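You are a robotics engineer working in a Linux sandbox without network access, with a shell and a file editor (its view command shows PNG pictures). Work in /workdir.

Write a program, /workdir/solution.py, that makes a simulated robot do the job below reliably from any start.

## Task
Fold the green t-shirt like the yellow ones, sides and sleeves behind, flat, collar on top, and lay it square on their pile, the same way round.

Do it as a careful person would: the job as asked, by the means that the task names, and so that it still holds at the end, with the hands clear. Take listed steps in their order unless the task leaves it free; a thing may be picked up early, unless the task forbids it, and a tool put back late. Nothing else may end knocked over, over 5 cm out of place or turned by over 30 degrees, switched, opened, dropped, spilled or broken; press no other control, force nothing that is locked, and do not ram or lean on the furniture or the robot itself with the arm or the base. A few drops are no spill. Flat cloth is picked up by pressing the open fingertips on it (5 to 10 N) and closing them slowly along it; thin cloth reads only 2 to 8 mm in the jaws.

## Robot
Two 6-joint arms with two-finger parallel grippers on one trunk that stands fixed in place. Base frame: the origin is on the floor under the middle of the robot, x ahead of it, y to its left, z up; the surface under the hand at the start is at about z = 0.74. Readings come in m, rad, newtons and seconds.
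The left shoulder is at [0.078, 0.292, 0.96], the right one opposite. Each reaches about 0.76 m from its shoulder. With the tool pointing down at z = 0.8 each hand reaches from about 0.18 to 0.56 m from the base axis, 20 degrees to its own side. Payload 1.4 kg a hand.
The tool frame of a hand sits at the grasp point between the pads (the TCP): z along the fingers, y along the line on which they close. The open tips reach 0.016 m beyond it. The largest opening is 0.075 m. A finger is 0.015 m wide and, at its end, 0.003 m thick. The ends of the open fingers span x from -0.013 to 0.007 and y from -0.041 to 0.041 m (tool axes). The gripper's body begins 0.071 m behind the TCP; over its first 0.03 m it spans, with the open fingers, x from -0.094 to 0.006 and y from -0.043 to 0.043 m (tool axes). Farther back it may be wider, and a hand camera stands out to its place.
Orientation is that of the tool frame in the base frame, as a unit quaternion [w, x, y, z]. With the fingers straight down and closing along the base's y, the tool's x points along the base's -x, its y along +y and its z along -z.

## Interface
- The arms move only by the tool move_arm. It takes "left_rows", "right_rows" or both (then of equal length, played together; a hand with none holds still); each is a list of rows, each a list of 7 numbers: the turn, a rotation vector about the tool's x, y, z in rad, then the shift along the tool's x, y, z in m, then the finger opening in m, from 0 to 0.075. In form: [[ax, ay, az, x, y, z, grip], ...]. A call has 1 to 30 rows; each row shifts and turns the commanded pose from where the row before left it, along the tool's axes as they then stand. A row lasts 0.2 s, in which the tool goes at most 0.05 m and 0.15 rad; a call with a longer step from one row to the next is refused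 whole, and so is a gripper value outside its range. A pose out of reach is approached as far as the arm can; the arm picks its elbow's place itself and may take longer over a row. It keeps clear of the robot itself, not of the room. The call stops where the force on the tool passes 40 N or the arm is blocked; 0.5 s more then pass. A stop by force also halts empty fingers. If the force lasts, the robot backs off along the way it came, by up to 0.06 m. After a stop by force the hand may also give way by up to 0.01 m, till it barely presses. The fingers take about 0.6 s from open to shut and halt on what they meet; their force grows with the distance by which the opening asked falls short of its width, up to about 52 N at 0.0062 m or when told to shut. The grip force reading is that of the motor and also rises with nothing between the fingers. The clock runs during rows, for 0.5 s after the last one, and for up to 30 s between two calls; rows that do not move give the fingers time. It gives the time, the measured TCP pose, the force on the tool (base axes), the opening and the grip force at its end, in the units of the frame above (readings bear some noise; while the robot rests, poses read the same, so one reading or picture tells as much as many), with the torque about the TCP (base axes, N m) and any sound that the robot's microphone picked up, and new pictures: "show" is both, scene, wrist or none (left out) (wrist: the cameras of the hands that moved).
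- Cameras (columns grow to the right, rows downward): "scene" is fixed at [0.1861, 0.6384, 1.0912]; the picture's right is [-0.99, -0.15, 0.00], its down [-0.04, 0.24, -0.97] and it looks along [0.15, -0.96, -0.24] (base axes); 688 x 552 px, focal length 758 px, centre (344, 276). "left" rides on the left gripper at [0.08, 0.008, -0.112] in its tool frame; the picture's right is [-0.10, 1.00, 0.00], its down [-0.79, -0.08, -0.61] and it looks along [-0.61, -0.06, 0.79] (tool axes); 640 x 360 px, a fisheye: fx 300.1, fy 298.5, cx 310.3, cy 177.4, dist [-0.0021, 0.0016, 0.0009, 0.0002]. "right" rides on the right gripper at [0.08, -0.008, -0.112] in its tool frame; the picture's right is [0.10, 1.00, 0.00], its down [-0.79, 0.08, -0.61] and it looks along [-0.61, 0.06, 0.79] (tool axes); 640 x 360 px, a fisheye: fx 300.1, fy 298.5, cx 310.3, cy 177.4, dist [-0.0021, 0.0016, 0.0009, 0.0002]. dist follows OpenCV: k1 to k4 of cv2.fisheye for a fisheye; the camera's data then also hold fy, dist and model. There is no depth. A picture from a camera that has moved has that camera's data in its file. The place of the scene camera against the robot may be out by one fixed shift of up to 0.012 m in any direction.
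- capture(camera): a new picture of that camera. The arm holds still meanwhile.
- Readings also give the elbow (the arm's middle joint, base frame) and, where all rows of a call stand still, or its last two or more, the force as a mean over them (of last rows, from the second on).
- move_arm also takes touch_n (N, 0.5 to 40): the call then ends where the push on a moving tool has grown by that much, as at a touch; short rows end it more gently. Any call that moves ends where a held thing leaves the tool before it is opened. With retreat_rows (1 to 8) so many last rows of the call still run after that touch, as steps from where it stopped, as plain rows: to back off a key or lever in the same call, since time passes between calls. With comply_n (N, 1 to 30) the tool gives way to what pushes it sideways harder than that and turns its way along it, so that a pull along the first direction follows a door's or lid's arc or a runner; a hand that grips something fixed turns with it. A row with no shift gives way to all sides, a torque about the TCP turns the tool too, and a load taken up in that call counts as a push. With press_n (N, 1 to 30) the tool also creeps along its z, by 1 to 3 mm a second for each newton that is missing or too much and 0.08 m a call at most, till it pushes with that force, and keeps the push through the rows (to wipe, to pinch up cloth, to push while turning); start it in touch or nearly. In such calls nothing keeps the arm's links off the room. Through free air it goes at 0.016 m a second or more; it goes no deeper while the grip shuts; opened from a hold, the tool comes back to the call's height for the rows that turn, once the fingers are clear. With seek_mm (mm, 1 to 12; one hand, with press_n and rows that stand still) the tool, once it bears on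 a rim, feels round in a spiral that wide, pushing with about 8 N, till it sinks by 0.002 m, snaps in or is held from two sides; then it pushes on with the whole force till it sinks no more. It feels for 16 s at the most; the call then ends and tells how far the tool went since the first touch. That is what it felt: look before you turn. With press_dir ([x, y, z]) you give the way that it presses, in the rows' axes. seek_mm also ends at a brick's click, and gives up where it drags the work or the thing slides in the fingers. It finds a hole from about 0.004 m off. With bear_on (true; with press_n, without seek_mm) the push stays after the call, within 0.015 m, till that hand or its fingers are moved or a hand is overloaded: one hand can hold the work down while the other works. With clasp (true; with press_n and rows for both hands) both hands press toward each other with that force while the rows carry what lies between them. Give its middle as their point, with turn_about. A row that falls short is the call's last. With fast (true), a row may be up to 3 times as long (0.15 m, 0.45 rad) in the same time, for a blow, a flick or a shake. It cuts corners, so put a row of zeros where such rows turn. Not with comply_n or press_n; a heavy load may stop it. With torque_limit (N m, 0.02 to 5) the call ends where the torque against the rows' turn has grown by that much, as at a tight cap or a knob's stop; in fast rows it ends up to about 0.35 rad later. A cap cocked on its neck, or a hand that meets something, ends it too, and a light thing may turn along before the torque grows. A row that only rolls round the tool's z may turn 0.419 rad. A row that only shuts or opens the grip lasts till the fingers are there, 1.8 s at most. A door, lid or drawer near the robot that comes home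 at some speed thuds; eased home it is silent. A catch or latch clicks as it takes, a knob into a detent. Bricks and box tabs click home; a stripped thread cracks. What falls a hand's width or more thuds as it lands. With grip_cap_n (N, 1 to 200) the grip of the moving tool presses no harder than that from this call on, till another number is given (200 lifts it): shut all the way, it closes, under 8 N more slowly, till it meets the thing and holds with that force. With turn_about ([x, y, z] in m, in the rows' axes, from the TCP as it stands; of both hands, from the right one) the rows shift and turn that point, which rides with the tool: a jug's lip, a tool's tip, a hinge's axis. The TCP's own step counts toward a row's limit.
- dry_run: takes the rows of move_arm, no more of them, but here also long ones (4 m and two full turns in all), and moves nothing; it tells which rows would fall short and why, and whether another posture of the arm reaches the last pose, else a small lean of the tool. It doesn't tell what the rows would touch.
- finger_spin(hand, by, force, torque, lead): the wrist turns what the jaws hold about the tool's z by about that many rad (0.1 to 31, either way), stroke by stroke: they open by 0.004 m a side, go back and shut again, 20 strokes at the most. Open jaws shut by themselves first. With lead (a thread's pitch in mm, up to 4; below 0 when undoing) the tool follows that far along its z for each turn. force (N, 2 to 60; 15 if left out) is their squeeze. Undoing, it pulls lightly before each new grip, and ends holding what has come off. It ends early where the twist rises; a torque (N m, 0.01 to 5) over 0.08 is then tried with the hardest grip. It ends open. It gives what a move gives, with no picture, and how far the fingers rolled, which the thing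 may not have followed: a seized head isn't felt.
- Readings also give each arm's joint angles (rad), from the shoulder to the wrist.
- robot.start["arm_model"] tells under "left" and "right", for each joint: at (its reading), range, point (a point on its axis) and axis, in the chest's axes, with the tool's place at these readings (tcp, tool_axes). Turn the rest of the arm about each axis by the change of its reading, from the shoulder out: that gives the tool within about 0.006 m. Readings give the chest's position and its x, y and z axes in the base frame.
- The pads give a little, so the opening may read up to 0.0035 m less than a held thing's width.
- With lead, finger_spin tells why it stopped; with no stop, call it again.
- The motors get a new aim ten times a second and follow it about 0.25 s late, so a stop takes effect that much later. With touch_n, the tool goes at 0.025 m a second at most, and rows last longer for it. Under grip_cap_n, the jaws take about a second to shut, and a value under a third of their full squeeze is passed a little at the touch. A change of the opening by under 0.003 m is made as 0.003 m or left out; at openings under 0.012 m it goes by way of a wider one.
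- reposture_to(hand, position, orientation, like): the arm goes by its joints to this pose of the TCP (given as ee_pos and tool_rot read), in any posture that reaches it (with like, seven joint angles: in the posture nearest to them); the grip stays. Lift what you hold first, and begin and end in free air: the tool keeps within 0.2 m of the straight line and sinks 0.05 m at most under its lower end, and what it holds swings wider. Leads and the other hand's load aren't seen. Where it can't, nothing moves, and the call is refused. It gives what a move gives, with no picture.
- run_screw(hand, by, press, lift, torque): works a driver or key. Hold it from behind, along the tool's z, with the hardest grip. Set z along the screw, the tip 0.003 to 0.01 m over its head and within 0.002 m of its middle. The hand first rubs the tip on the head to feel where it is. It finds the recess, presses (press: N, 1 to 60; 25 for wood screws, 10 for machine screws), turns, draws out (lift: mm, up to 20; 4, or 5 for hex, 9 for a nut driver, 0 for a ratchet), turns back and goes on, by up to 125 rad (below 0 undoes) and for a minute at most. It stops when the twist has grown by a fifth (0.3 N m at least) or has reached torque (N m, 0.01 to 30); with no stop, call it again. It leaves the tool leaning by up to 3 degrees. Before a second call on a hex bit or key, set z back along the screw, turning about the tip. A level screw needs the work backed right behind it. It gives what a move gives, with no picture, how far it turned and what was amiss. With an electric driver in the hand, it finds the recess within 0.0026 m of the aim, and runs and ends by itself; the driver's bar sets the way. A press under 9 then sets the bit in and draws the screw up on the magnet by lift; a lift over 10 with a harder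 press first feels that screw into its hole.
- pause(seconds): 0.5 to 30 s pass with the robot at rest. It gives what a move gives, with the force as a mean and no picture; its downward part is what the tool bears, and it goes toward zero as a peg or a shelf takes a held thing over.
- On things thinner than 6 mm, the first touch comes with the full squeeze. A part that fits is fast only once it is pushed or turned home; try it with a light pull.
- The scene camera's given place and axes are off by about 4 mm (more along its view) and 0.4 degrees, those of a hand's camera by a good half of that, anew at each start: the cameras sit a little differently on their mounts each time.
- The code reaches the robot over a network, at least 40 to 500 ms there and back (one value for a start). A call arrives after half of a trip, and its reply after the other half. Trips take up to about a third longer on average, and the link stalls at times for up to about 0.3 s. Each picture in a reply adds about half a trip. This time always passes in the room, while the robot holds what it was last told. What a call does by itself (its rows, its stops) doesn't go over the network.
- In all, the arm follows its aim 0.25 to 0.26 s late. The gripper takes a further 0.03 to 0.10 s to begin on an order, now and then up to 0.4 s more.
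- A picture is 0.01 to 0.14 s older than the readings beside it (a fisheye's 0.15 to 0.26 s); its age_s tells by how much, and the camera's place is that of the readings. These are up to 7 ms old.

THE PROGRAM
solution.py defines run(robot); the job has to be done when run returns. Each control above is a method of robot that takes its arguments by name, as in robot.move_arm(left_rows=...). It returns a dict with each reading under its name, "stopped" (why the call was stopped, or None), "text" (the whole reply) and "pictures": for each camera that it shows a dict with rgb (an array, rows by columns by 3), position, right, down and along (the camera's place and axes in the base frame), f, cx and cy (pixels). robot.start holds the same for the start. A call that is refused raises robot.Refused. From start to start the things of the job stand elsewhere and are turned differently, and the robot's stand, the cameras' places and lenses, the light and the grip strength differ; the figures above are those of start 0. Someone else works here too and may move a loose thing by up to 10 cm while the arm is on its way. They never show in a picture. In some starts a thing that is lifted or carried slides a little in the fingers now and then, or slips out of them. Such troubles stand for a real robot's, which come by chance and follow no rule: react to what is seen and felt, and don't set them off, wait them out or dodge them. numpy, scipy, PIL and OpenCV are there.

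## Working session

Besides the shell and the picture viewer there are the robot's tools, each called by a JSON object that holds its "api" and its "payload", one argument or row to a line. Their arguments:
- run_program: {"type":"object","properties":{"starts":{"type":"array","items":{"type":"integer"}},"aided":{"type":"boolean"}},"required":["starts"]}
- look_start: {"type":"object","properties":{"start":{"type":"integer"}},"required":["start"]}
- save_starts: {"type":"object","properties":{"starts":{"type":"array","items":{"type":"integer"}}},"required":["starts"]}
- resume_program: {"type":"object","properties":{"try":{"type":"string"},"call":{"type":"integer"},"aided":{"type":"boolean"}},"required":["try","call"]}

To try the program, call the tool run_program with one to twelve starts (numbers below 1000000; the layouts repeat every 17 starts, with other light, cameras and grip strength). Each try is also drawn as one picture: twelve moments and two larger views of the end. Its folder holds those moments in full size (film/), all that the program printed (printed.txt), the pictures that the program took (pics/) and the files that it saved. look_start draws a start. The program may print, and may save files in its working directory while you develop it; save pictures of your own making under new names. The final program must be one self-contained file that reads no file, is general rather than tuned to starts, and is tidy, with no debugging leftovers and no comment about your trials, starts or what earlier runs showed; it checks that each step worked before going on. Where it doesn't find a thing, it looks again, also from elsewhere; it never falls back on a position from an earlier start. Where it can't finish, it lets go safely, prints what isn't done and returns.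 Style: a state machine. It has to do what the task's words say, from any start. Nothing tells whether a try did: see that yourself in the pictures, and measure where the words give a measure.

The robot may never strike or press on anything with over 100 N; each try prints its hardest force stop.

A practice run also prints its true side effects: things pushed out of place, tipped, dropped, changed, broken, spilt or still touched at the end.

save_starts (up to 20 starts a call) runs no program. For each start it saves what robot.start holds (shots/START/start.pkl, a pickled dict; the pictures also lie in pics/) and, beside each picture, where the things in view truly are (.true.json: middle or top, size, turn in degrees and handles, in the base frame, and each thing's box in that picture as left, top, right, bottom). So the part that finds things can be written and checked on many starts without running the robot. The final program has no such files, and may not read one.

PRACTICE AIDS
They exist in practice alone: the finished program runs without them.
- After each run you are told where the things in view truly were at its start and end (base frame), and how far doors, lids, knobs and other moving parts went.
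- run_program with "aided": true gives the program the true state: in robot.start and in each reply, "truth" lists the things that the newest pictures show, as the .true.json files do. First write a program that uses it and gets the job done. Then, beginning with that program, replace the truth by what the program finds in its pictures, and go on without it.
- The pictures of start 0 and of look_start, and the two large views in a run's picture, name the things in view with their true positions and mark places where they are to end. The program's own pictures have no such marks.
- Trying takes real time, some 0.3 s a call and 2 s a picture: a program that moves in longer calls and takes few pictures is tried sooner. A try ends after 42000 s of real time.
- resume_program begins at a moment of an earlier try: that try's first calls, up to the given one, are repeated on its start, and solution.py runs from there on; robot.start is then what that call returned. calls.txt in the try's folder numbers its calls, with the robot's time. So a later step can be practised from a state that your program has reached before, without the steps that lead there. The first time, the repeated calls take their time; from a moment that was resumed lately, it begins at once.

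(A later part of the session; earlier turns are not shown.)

View /workdir/dev/v.png

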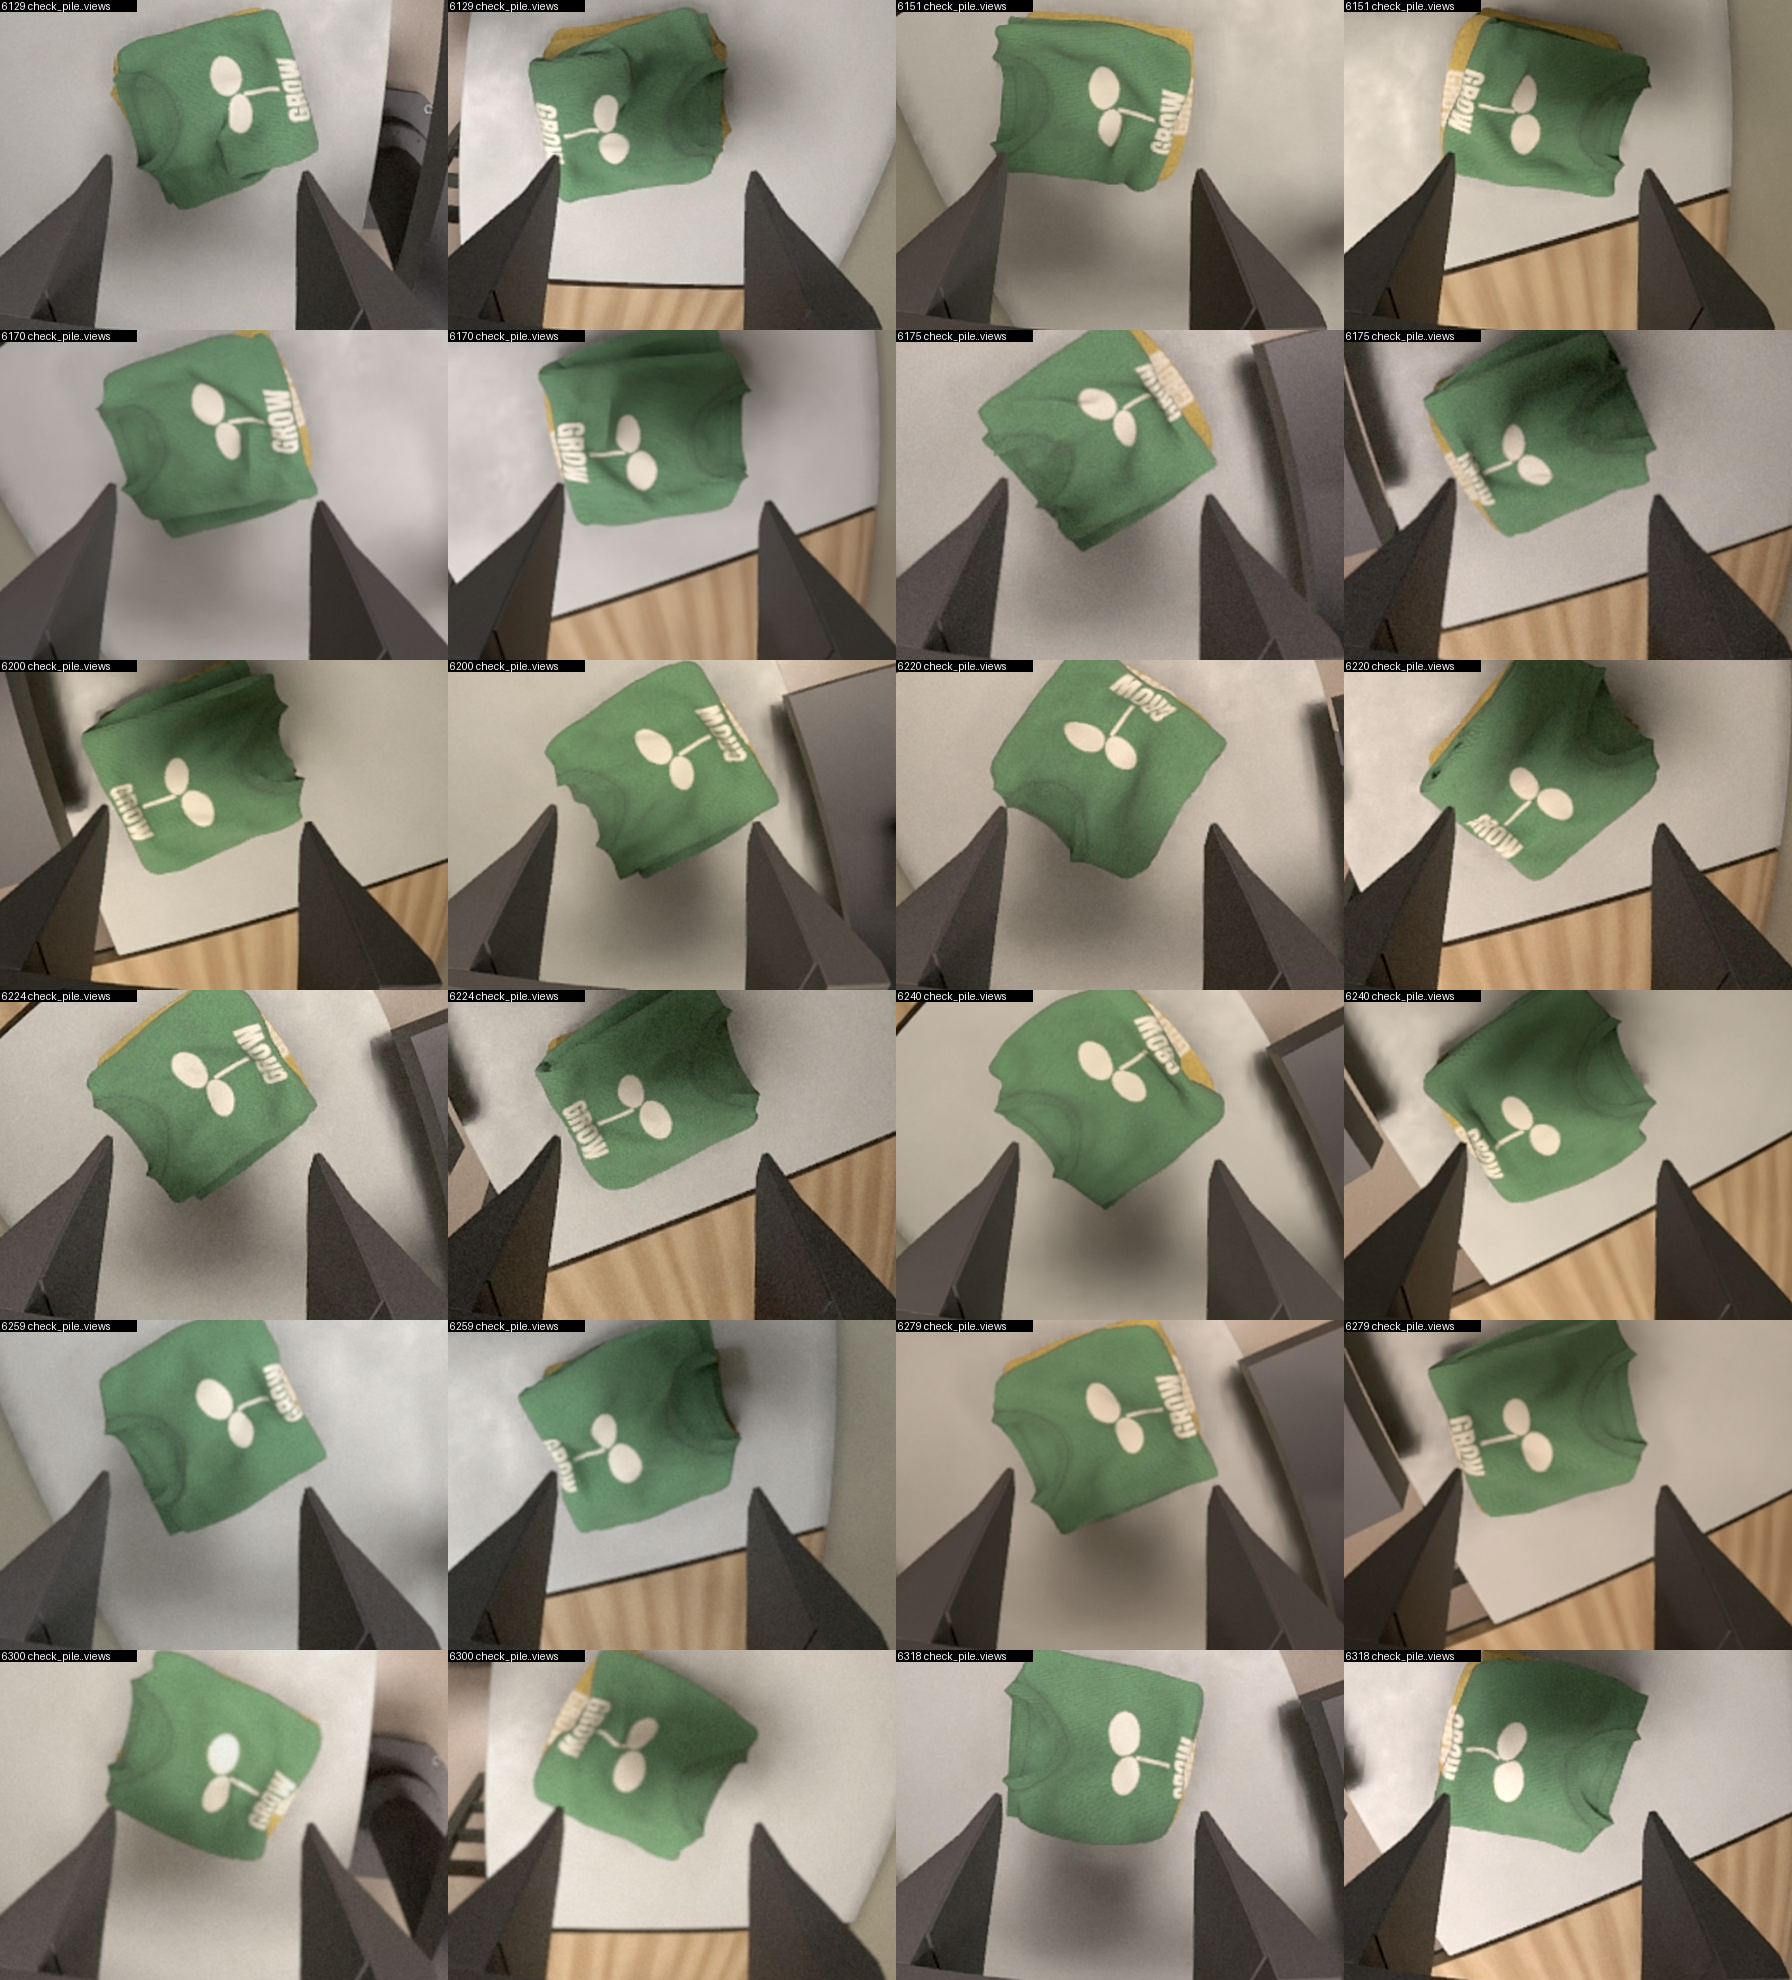

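```bash
cd /workdir/dev; export OMP_NUM_THREADS=1; cat top.py; cat c15.py; python top.py 6 018 all 0.18,0.70,-0.14,0.20,0.0011 check_strip1.views; grep -h "fold_side1\." ../runs/018_start6151/say.txt ../runs/018_start6300/say.txt ../runs/018_start6175/say.txt| cut -c1-220
```

```text
from lib import *
from PIL import Image
# usage: top.py cols run starts x0,x1,y0,y1,res tag[/z] ...   (merged top view of both hand cameras)
cols=int(sys.argv[1]); *box,res=map(float,sys.argv[4].split(',')); ims=[]
X,Y=np.meshgrid(np.arange(box[1],box[0],-res),np.arange(box[3],box[2],-res),indexing='ij')
for r in runs(sys.argv[2],sys.argv[3]):
    L,b=load(r)
    for a in sys.argv[5:]:
        tag,z=(a.split('/')+['0.748'])[:2]; P=np.stack([X,Y,X*0+float(z)],-1); im=np.zeros((*X.shape,3),np.uint8); best=np.full(X.shape,-9.)
        for v in views(L,b,tag):
            uv=v.pixels(P).astype(np.float32); rgb=v.picture['rgb']; i=cv2.remap(rgb,uv[...,0],uv[...,1],cv2.INTER_LINEAR)
            ok=cv2.erode(cv2.morphologyEx((v.masks["green"]|(rgb[...,0]>105)).astype(np.uint8),cv2.MORPH_CLOSE,np.ones((7,7))),np.ones((5,5)))
            sc=cv2.remap(ok,uv[...,0],uv[...,1],cv2.INTER_NEAREST)-np.linalg.norm(P-v.camera()[0],axis=-1); m=sc>best; im[m]=i[m]; best[m]=sc[m]
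        im=(255*(im/255)**0.75).astype(np.uint8); px=lambda x,y:(int((box[3]-y)/res),int((box[1]-x)/res))
        for x in np.arange(0.1,0.8,0.05):
            for y in np.arange(-0.7,0.5,0.05): cv2.circle(im,px(x,y),0,(0,0,255),-1)
        cv2.putText(im,f'{no(r)} {tag}',(2,12),0,0.42,(255,0,255),1); ims.append(im)
ims+=[ims[0]*0]*(-len(ims)%cols)
M=np.vstack([np.hstack(ims[i:i+cols]) for i in range(0,len(ims),cols)]); Image.fromarray(M).save('/workdir/dev/'+os.environ.get('O','v')+'.png'); print(M.shape)
from lib import *
# usage: c15.py RUN : side folds, truth in the true shirt frame (mirrored to the left side)
mm=lambda a:str((np.asarray(a)*1000).round().astype(int).tolist()).replace(' ','').ljust(14)
for n,k in ((1,-1),(2,1)):
  print('fold',n)
  for r in runs(*sys.argv[1:3]):
    L,b=load(r)
    for h in HANDS: b.arms[h].error=L[-1]['error'][h]
    D=lambda t:[d for d in L if d['tag']==f'fold_side{n}.'+t][-1]
    try: d0,d1,d2=D('pinch.views'),D('pinch.still'),D('carry')
    except IndexError: continue
    d3=[d for d in L[[id(x) for x in L].index(id(d2))+1:] if d['tag'].endswith('views')][0]
    def frame(d):
        t=truth(d,'green')[0]; c=np.array(t['own_corners']+[t['neck']])[:,:2]
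        M=np.array([[0,-.1507],[0,.1507],[.306,.2303],[.306,-.2303],[.385,0]]); I=[1,2,4]; M=M[I]; c=c[I]
        a=M-M.mean(0); b=c-c.mean(0); ang=np.arctan2((a[:,0]*b[:,1]-a[:,1]*b[:,0]).sum(),(a*b).sum())
        return Spot(*c.mean(0),np.degrees(ang)).moved(*-M.mean(0))
    S=frame(d0); own,oth=('right','left') if k<0 else ('left','right'); ic,ih=(3,0) if k<0 else (2,1)
    loc=lambda p:mm(np.r_[S.local(p)*[1,k],p[2]-TABLE]); g=lambda d:truth(d,'green')[0]; C=lambda d,i:loc(g(d)['own_corners'][i])
    def H(d,h): b.reply=d; return loc(b.pose(h))
    def A(d,h): b.reply=d; return mm(b.pose(h)[3:]*[k,k,1]/1000)
    print(no(r),'CUFF hand',H(d1,own),'c',C(d1,ic),'w%.1f'%(d2[own+'_gripper_width']*1000),'> hand',H(d2,own),A(d2,own),'c',C(d2,ic),'>',C(d3,ic),'| HEM',H(d1,oth),'>',H(d2,oth),'c',C(d2,ih),C(d3,ih),'neck',loc(g(d3)['neck']))
(946, 1860, 3)
17 fold_side1.pinch.hover.go n=9 t=29.8 rt=281 | l [253,-113,778,-3,1,-15] d[-1,14,-4] F[-2,4,0] w=27.9/0 | r [504,-221,776,-41,-2,14] d[-2,-3,-4] F[0,-1,1] w=27.9/0
18 fold_side1.pinch.views n=1 t=30.7 rt=286 | l [251,-118,778,-1,1,-15] d[-1,3,-2] F[-2,4,0] w=27.9/0 | r [508,-219,776,-43,-1,14] d[3,1,-2] F[0,0,1] w=27.9/0
19 fold_side1.pinch.press n=3 t=32.3 rt=303 | l [250,-117,746,1,0,-16] d[-3,3,-1] F[-2,3,2] w=27.9/0 | r [512,-215,743,-45,0,14] d[3,0,-2] F[0,0,0] w=27.9/0
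20 fold_side1.pinch.press n=5 t=34.0 rt=377 | l [247,-118,743,1,0,-17] d[-6,2,-3] F[0,2,9] w=27.9/0 | r [513,-216,739,-45,0,14] d[5,-1,-6] F[-3,-1,10] w=27.7/0
21 fold_side1.pinch.still n=1 t=35.7 rt=476 | l [244,-117,744,2,0,-18] d[-7,4,6] F[-1,4,8] w=1.8/59 | r [519,-212,739,-45,2,14] d[8,4,5] F[-2,0,8] w=2.0/59
22 fold_side1.carry n=14 t=39.2 rt=653 | l [255,-7,753,8,-7,-4] d[-5,3,-2] F[0,-1,2] w=1.5/59 | r [527,24,761,5,3,15] d[5,-3,3] F[0,0,0] w=1.8/59
23 fold_side1.release.still n=1 t=40.5 rt=711 | l [257,-9,753,8,-8,-4] d[-3,2,-2] F[-1,1,1] w=19.6/0 | r [530,28,761,6,4,15] d[7,1,4] F[-4,-4,0] w=19.8/0
24 fold_side1.release n=3 t=41.9 rt=764 | l [255,17,793,7,-8,-2] d[-4,-3,-4] F[1,0,0] w=19.6/0 | r [537,59,803,7,7,22] d[4,1,-3] F[4,3,-2] w=19.8/0
17 fold_side1.pinch.hover.go n=8 t=30.7 rt=361 | l [261,-107,781,-169,-2,20] d[-1,7,-1] F[-2,2,0] w=27.6/0 | r [509,-211,783,-28,-2,7] d[-11,-11,1] F[-4,-2,1] w=27.8/0
18 fold_side1.pinch.views n=1 t=31.5 rt=366 | l [261,-109,781,-169,-1,21] d[0,2,-1] F[0,-1,0] w=27.6/0 | r [510,-210,783,-29,-2,8] d[-4,-4,1] F[-4,0,1] w=27.8/0
19 fold_side1.pinch.press n=3 t=32.9 rt=383 | l [259,-112,752,-169,0,21] d[-3,4,4] F[-1,1,1] w=27.6/0 | r [511,-208,749,-30,0,8] d[-5,-3,3] F[-1,1,1] w=27.8/0
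20 fold_side1.pinch.press n=5 t=34.6 rt=476 | l [259,-114,746,-169,0,21] d[-3,3,-2] F[0,2,8] w=27.6/0 | r [512,-207,740,-30,0,8] d[-4,-2,-6] F[-4,-1,11] w=27.6/0
21 fold_side1.pinch.still n=1 t=36.1 rt=559 | l [257,-112,746,-169,-1,21] d[-4,5,4] F[1,0,11] w=2.1/51 | r [516,-203,740,-30,1,8] d[0,1,5] F[-3,0,11] w=1.8/51
22 fold_side1.carry n=14 t=39.6 rt=740 | l [261,-1,754,-158,12,23] d[-4,6,-2] F[0,-1,1] w=2.1/51 | r [517,34,757,26,-4,23] d[-6,-5,-3] F[0,0,0] w=1.6/51
23 fold_side1.release.still n=1 t=40.8 rt=788 | l [263,-3,754,-158,13,23] d[-2,4,-1] F[0,-1,-1] w=20.0/0 | r [520,36,755,26,-5,24] d[-3,-4,-5] F[1,2,0] w=19.8/0
24 fold_side1.release n=3 t=42.1 rt=838 | l [265,26,798,-155,13,23] d[1,0,-2] F[-1,0,0] w=20.0/0 | r [519,63,793,28,-4,26] d[-1,-3,-8] F[4,3,0] w=19.8/0
17 fold_side1.pinch.hover.go n=8 t=28.7 rt=262 | l [267,-132,780,2,0,-5] d[-1,8,-2] F[-2,4,0] w=28.5/0 | r [524,-225,782,-27,-1,6] d[-3,-7,2] F[-4,0,0] w=27.7/0
18 fold_side1.pinch.views n=1 t=29.5 rt=266 | l [267,-136,779,4,0,-6] d[-1,0,-2] F[-2,4,-1] w=28.5/0 | r [526,-223,781,-29,-1,6] d[0,-1,0] F[-4,-1,1] w=27.7/0
19 fold_side1.pinch.press n=3 t=31.0 rt=276 | l [268,-146,747,6,0,-6] d[0,-1,2] F[0,0,1] w=28.5/0 | r [528,-220,746,-30,0,6] d[0,-2,2] F[0,0,1] w=27.7/0
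20 fold_side1.pinch.press n=5 t=32.7 rt=342 | l [268,-147,741,6,-1,-6] d[0,-1,-4] F[3,-2,12] w=28.4/0 | r [529,-220,741,-30,0,6] d[1,-2,-3] F[-4,-2,11] w=27.5/0
21 fold_side1.pinch.still n=1 t=33.8 rt=407 | l [264,-142,741,6,0,-6] d[-3,3,4] F[3,0,12] w=1.5/58 | r [533,-216,741,-31,1,6] d[5,3,4] F[-2,-1,9] w=1.9/58
22 fold_side1.carry n=14 t=37.5 rt=607 | l [264,-37,752,2,-12,-1] d[-4,0,-3] F[1,1,2] w=1.4/58 | r [530,26,758,24,-5,26] d[7,-3,0] F[-3,-2,1] w=1.8/58
23 fold_side1.release.still n=1 t=38.8 rt=661 | l [264,-38,751,2,-12,-1] d[-4,-1,-4] F[-1,2,0] w=20.4/0 | r [530,27,759,24,-5,26] d[7,-2,0] F[-4,-3,1] w=19.8/0
24 fold_side1.release n=3 t=40.2 rt=708 | l [260,-13,792,2,-15,3] d[-3,-5,-4] F[1,-1,-1] w=20.4/0 | r [540,55,797,26,-1,32] d[9,-1,-6] F[0,0,-1] w=19.8/0
```

View /workdir/dev/v.png

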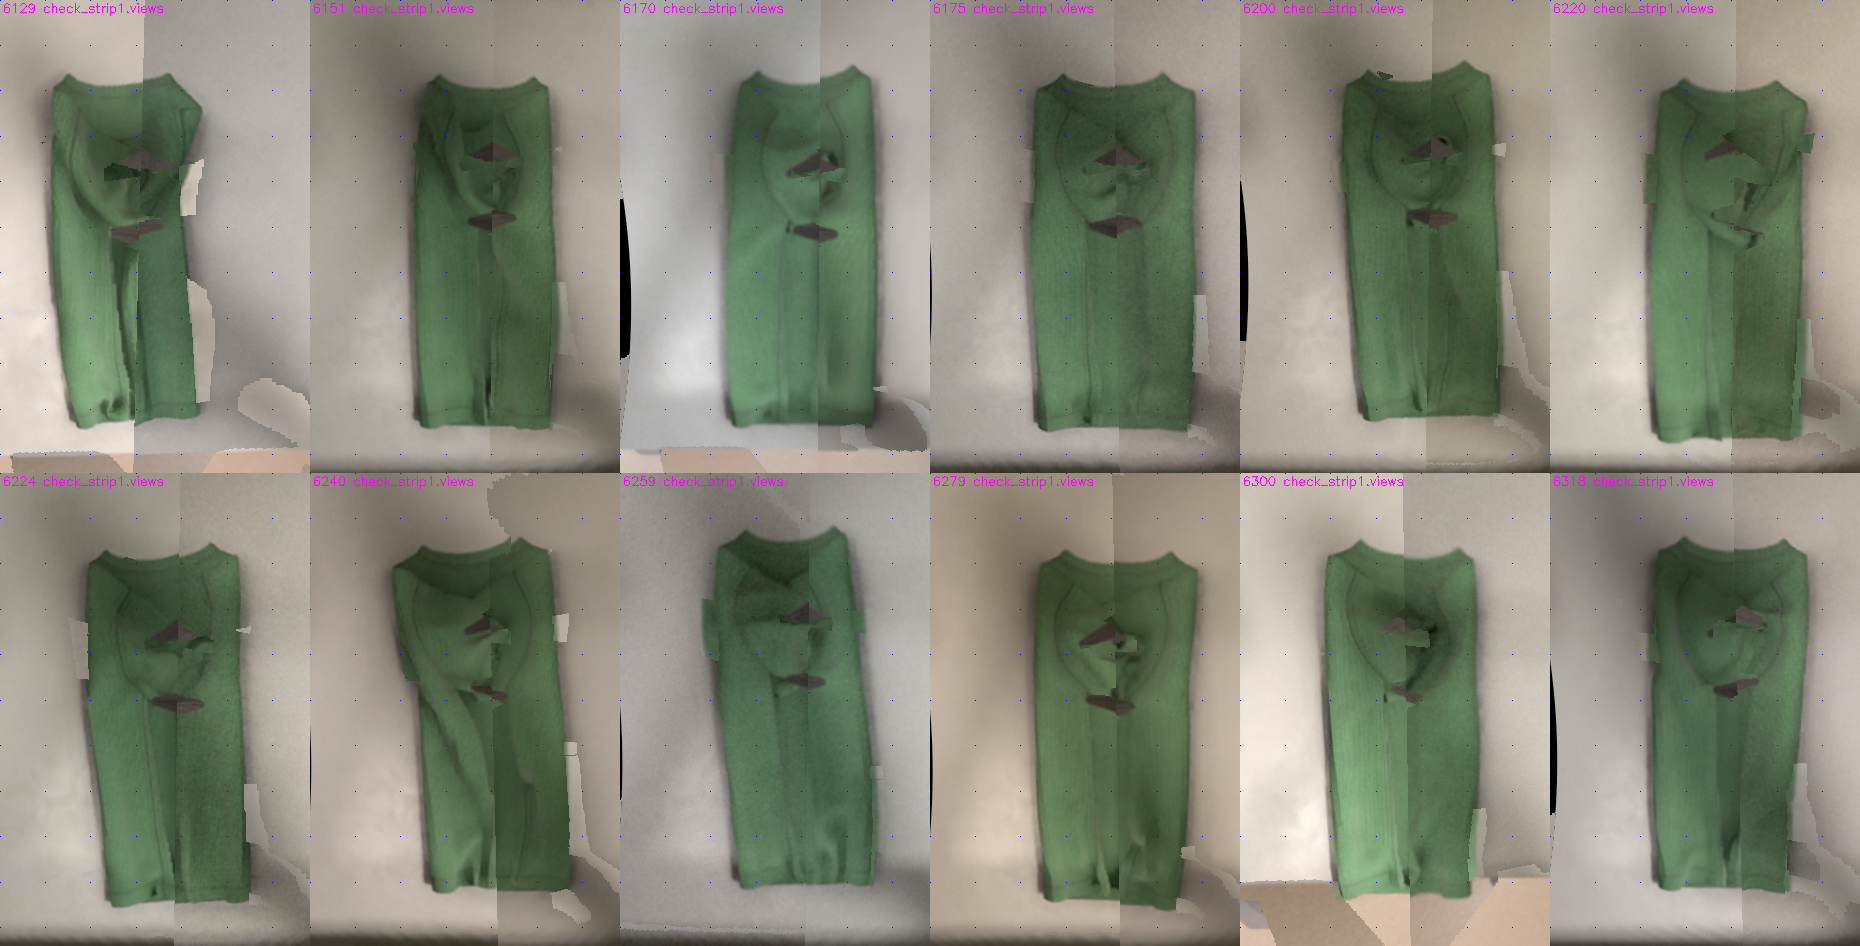

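```bash
cd /workdir/dev; export OMP_NUM_THREADS=1; python c25.py 018 fold_half1; grep -h "fold_half.\.\(pinch.press\|pinch.still\|carry\)" ../runs/018_start{6129,6170,6220,6224}/say.txt | cut -c1-200; grep -h -B8 -A3 "PRINT fold_side" ../runs/018_start6220/say.txt | cut -c1-200
```

```text
41 fold_half1.pinch.press n=3 t=89.4 rt=1737 | l [605,114,754,-68,0,39] d[2,-2,4] F[-4,0,1] w=33.1/0 | r [588,7,752,82,0,43] d[-2,1,1] F[1,-1,2] w=33.1/0
42 fold_half1.pinch.press n=5 t=91.4 rt=1801 | l [608,111,746,-69,0,40] d[5,-5,-4] F[-2,1,6] w=33.1/0 | r [592,13,750,83,0,45] d[1,7,-1] F[-4,-3,7] w=33.1/1
43 fold_half1.pinch.still n=1 t=92.9 rt=1853 | l [608,109,746,-69,0,41] d[5,-7,4] F[-5,1,6] w=0.0/43 | r [589,17,750,83,0,47] d[-2,11,4] F[1,0,8] w=0.0/42
45 fold_half1.pinch.still n=1 t=95.9 rt=1912 | l [612,110,776,-68,-2,43] d[3,0,-8] F[0,0,-1] w=41.4/0 | r [585,16,780,82,-1,48] d[-4,-1,-10] F[4,1,-1] w=41.4/0
54 fold_half2.pinch.press n=3 t=110.6 rt=1970 | l [610,124,756,-75,1,38] d[2,-2,6] F[-2,1,1] w=38.4/0 | r [604,11,752,72,0,40] d[-1,0,1] F[-4,-1,2] w=38.4/0
55 fold_half2.pinch.press n=5 t=112.6 rt=2021 | l [612,121,747,-76,1,39] d[3,-5,-4] F[0,1,6] w=38.4/0 | r [607,16,750,73,0,42] d[2,4,-1] F[-4,-2,8] w=38.4/1
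56 fold_half2.pinch.still n=1 t=114.2 rt=2067 | l [612,118,747,-76,0,40] d[3,-8,4] F[0,0,5] w=3.0/58 | r [608,19,750,74,0,43] d[2,7,4] F[2,0,7] w=1.5/58
57 fold_half2.carry n=18 t=118.7 rt=2218 | l [254,128,756,-95,16,39] d[-4,1,-13] F[1,0,2] w=3.0/58 | r [259,-1,760,98,-17,40] d[-3,-12,-9] F[0,1,2] w=1.5/58
47 fold_half1.pinch.press n=3 t=89.4 rt=1595 | l [607,49,751,-72,0,38] d[2,-3,0] F[-4,1,1] w=32.8/0 | r [610,-49,756,77,-1,42] d[2,4,6] F[0,0,0] w=33.0/0
48 fold_half1.pinch.press n=5 t=91.5 rt=1664 | l [608,44,747,-72,-1,39] d[3,-7,-4] F[-2,1,7] w=33.0/0 | r [613,-42,748,78,-1,44] d[4,10,-2] F[-4,-2,7] w=33.0/0
49 fold_half1.pinch.still n=1 t=92.9 rt=1712 | l [608,42,747,-73,-1,40] d[3,-9,4] F[-2,1,7] w=2.8/54 | r [612,-41,749,78,-1,44] d[3,10,5] F[-1,-1,5] w=0.0/42
51 fold_half1.pinch.still n=1 t=95.8 rt=1809 | r [613,-35,786,78,-1,43] d[0,5,-2] F[-1,0,0] w=40.9/0
61 fold_half2.pinch.press n=3 t=113.5 rt=1972 | l [599,42,751,-75,0,40] d[-1,-1,0] F[0,0,1] w=37.8/0 | r [619,-51,757,73,0,44] d[-1,-1,6] F[0,0,2] w=38.1/0
62 fold_half2.pinch.press n=5 t=115.6 rt=2031 | l [601,36,748,-75,0,42] d[2,-6,-4] F[-1,2,8] w=37.8/0 | r [620,-45,749,74,0,45] d[1,5,-2] F[-5,-2,7] w=38.1/0
63 fold_half2.pinch.still n=1 t=121.6 rt=2333 | l [602,33,748,-76,0,43] d[2,-9,4] F[1,0,7] w=4.2/15 | r [620,-43,749,74,0,46] d[0,5,4] F[-1,-1,7] w=1.7/54
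64 fold_half2.carry n=18 t=126.5 rt=2526 | l [260,57,761,-93,17,33] d[-4,2,-9] F[0,0,2] w=3.9/13 | r [264,-39,765,94,-17,49] d[0,1,-5] F[0,0,2] w=1.7/54
47 fold_half1.pinch.press n=3 t=93.1 rt=1296 | l [596,64,751,-77,0,36] d[-1,-2,1] F[0,0,0] w=32.8/0 | r [582,-57,754,74,0,33] d[-2,1,4] F[1,0,2] w=32.8/0
48 fold_half1.pinch.press n=5 t=95.2 rt=1358 | l [597,60,748,-77,-1,37] d[0,-5,-3] F[0,2,8] w=32.8/0 | r [583,-54,748,75,0,34] d[-1,4,-2] F[-4,-3,8] w=33.0/1
49 fold_half1.pinch.still n=1 t=96.8 rt=1404 | l [596,58,748,-77,-1,38] d[-1,-6,4] F[-5,3,8] w=1.7/54 | r [583,-51,748,75,1,35] d[-1,7,4] F[-5,-1,7] w=0.0/41
51 fold_half1.pinch.still n=1 t=99.5 rt=1480 | r [582,-47,780,75,0,34] d[-1,4,-8] F[-1,0,-1] w=41.0/0
61 fold_half2.pinch.press n=3 t=115.7 rt=1610 | l [606,68,752,-75,0,34] d[-1,2,3] F[0,1,1] w=37.7/0 | r [594,-59,752,74,0,35] d[-2,-2,2] F[1,0,1] w=38.1/0
62 fold_half2.pinch.press n=5 t=117.7 rt=1683 | l [608,63,748,-75,0,36] d[0,-2,-2] F[-2,2,8] w=37.7/0 | r [597,-55,749,74,0,36] d[1,2,-2] F[-5,-3,8] w=38.1/1
63 fold_half2.pinch.still n=1 t=119.3 rt=1741 | l [608,60,748,-76,0,36] d[0,-4,4] F[-2,1,9] w=3.2/54 | r [593,-50,749,75,1,38] d[-3,6,4] F[1,0,8] w=0.0/41
65 fold_half2.pinch.still n=1 t=122.2 rt=1842 | r [590,-51,782,75,0,36] d[-3,-1,-7] F[5,2,-1] w=46.1/0
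75 fold_half3.pinch.press n=3 t=138.0 rt=1964 | l [609,65,750,-75,-1,33] d[-3,0,1] F[-5,1,2] w=43.3/0 | r [608,-55,754,74,0,40] d[-1,-1,2] F[-1,0,2] w=43.2/0
76 fold_half3.pinch.press n=5 t=140.0 rt=2027 | l [609,62,747,-75,-1,34] d[-4,-2,-3] F[-1,1,8] w=43.3/1 | r [610,-49,750,74,0,42] d[2,4,-2] F[-5,-2,8] w=43.2/0
77 fold_half3.pinch.still n=1 t=142.1 rt=2092 | l [612,58,748,-76,-1,36] d[0,-6,5] F[-6,2,5] w=3.7/54 | r [608,-45,750,75,1,43] d[0,7,4] F[-3,-2,8] w=1.5/54
78 fold_half3.carry n=17 t=146.7 rt=2254 | l [265,76,765,-95,19,35] d[-4,6,-4] F[0,0,2] w=3.7/54 | r [267,-56,763,97,-18,36] d[-3,-5,-7] F[0,0,2] w=1.0/54
33 fold_half1.pinch.press n=3 t=64.4 rt=1141 | l [594,85,755,-71,0,33] d[1,-2,5] F[-1,0,2] w=33.2/0 | r [597,-36,754,76,0,39] d[-3,-1,2] F[0,0,1] w=32.9/0
34 fold_half1.pinch.press n=5 t=66.3 rt=1203 | l [596,81,746,-71,0,34] d[2,-6,-5] F[-5,2,8] w=33.2/0 | r [601,-32,749,76,0,40] d[0,2,-3] F[-4,-2,8] w=33.2/0
35 fold_half1.pinch.still n=1 t=67.6 rt=1256 | l [596,79,746,-72,0,35] d[2,-8,4] F[-4,2,8] w=3.0/54 | r [601,-29,749,76,0,42] d[0,5,4] F[2,0,8] w=2.7/54
36 fold_half1.carry n=18 t=72.1 rt=1414 | l [240,73,760,-97,12,37] d[-2,2,-10] F[1,0,2] w=3.0/54 | r [242,-49,765,98,-13,37] d[-4,1,-5] F[0,1,1] w=2.4/54
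  KNOW shirt <0.250,0.008,-1.0> neck None pack None pile <0.390,-0.429,36.0> bulge None
15 check_shirt1.go n=4 t=27.6 rt=259 | l [453,166,975,-76,10,-3] d[3,-8,-4] F[2,0,1] w=19.7/0 | r [454,-159,976,77,-12,-2] d[4,6,-4] F[4,2,0] w=19.7/0
16 check_shirt1.views n=1 t=28.6 rt=264 | l [451,170,975,-77,10,-4] d[-1,0,-2] F[3,-1,2] w=19.7/0 | r [451,-164,977,78,-11,-4] d[-1,-1,-1] F[-1,0,-1] w=19.7/0
  RES check_shirt1.views <0.250,0.008,-1.0> 0.748 own [[-12,-152,2],[-17,149,3],[287,233,2],[294,-228,2],[368,3,2]]
  RES check_shirt1.views <0.250,0.008,-1.0> 0.748 cor [[-17,149,3],[-12,-152,2],[294,-228,2],[287,233,2],[368,3,2]]
  KNOW shirt <0.238,0.007,-1.0> neck None pack None pile <0.390,-0.429,36.0> bulge None
17 fold_side1.pinch.hover.go n=9 t=32.9 rt=274 | l [253,-122,775,-3,1,-14] d[-5,14,-6] F[-2,2,0] w=27.9/0 | r [515,-232,785,-36,-2,10] d[-5,-10,3] F[-1,0,1] w=27.7/0
18 fold_side1.pinch.views n=1 t=33.9 rt=279 | l [252,-125,776,-1,1,-15] d[-3,3,-2] F[-2,4,1] w=27.9/0 | r [516,-230,783,-38,-2,10] d[-1,-3,0] F[-4,0,1] w=27.7/0
PRINT fold_side: the cloth's edge is not where it was
19 let_go.rise n=2 t=35.5 rt=282 | l [251,-125,826,0,-1,-14] d[-1,0,-8] F[0,-1,-1] w=27.9/0
20 let_go.rise n=2 t=36.8 rt=285 | r [520,-229,838,-40,-2,9] d[3,1,-4] F[5,1,0] w=27.7/0
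21 check_shirt2.go n=8 t=39.5 rt=292 | l [426,177,973,-74,9,-5] d[-12,3,-6] F[2,0,1] w=19.7/0 | r [440,-162,976,75,-11,-3] d[1,4,-4] F[2,2,1] w=19.7/0
```

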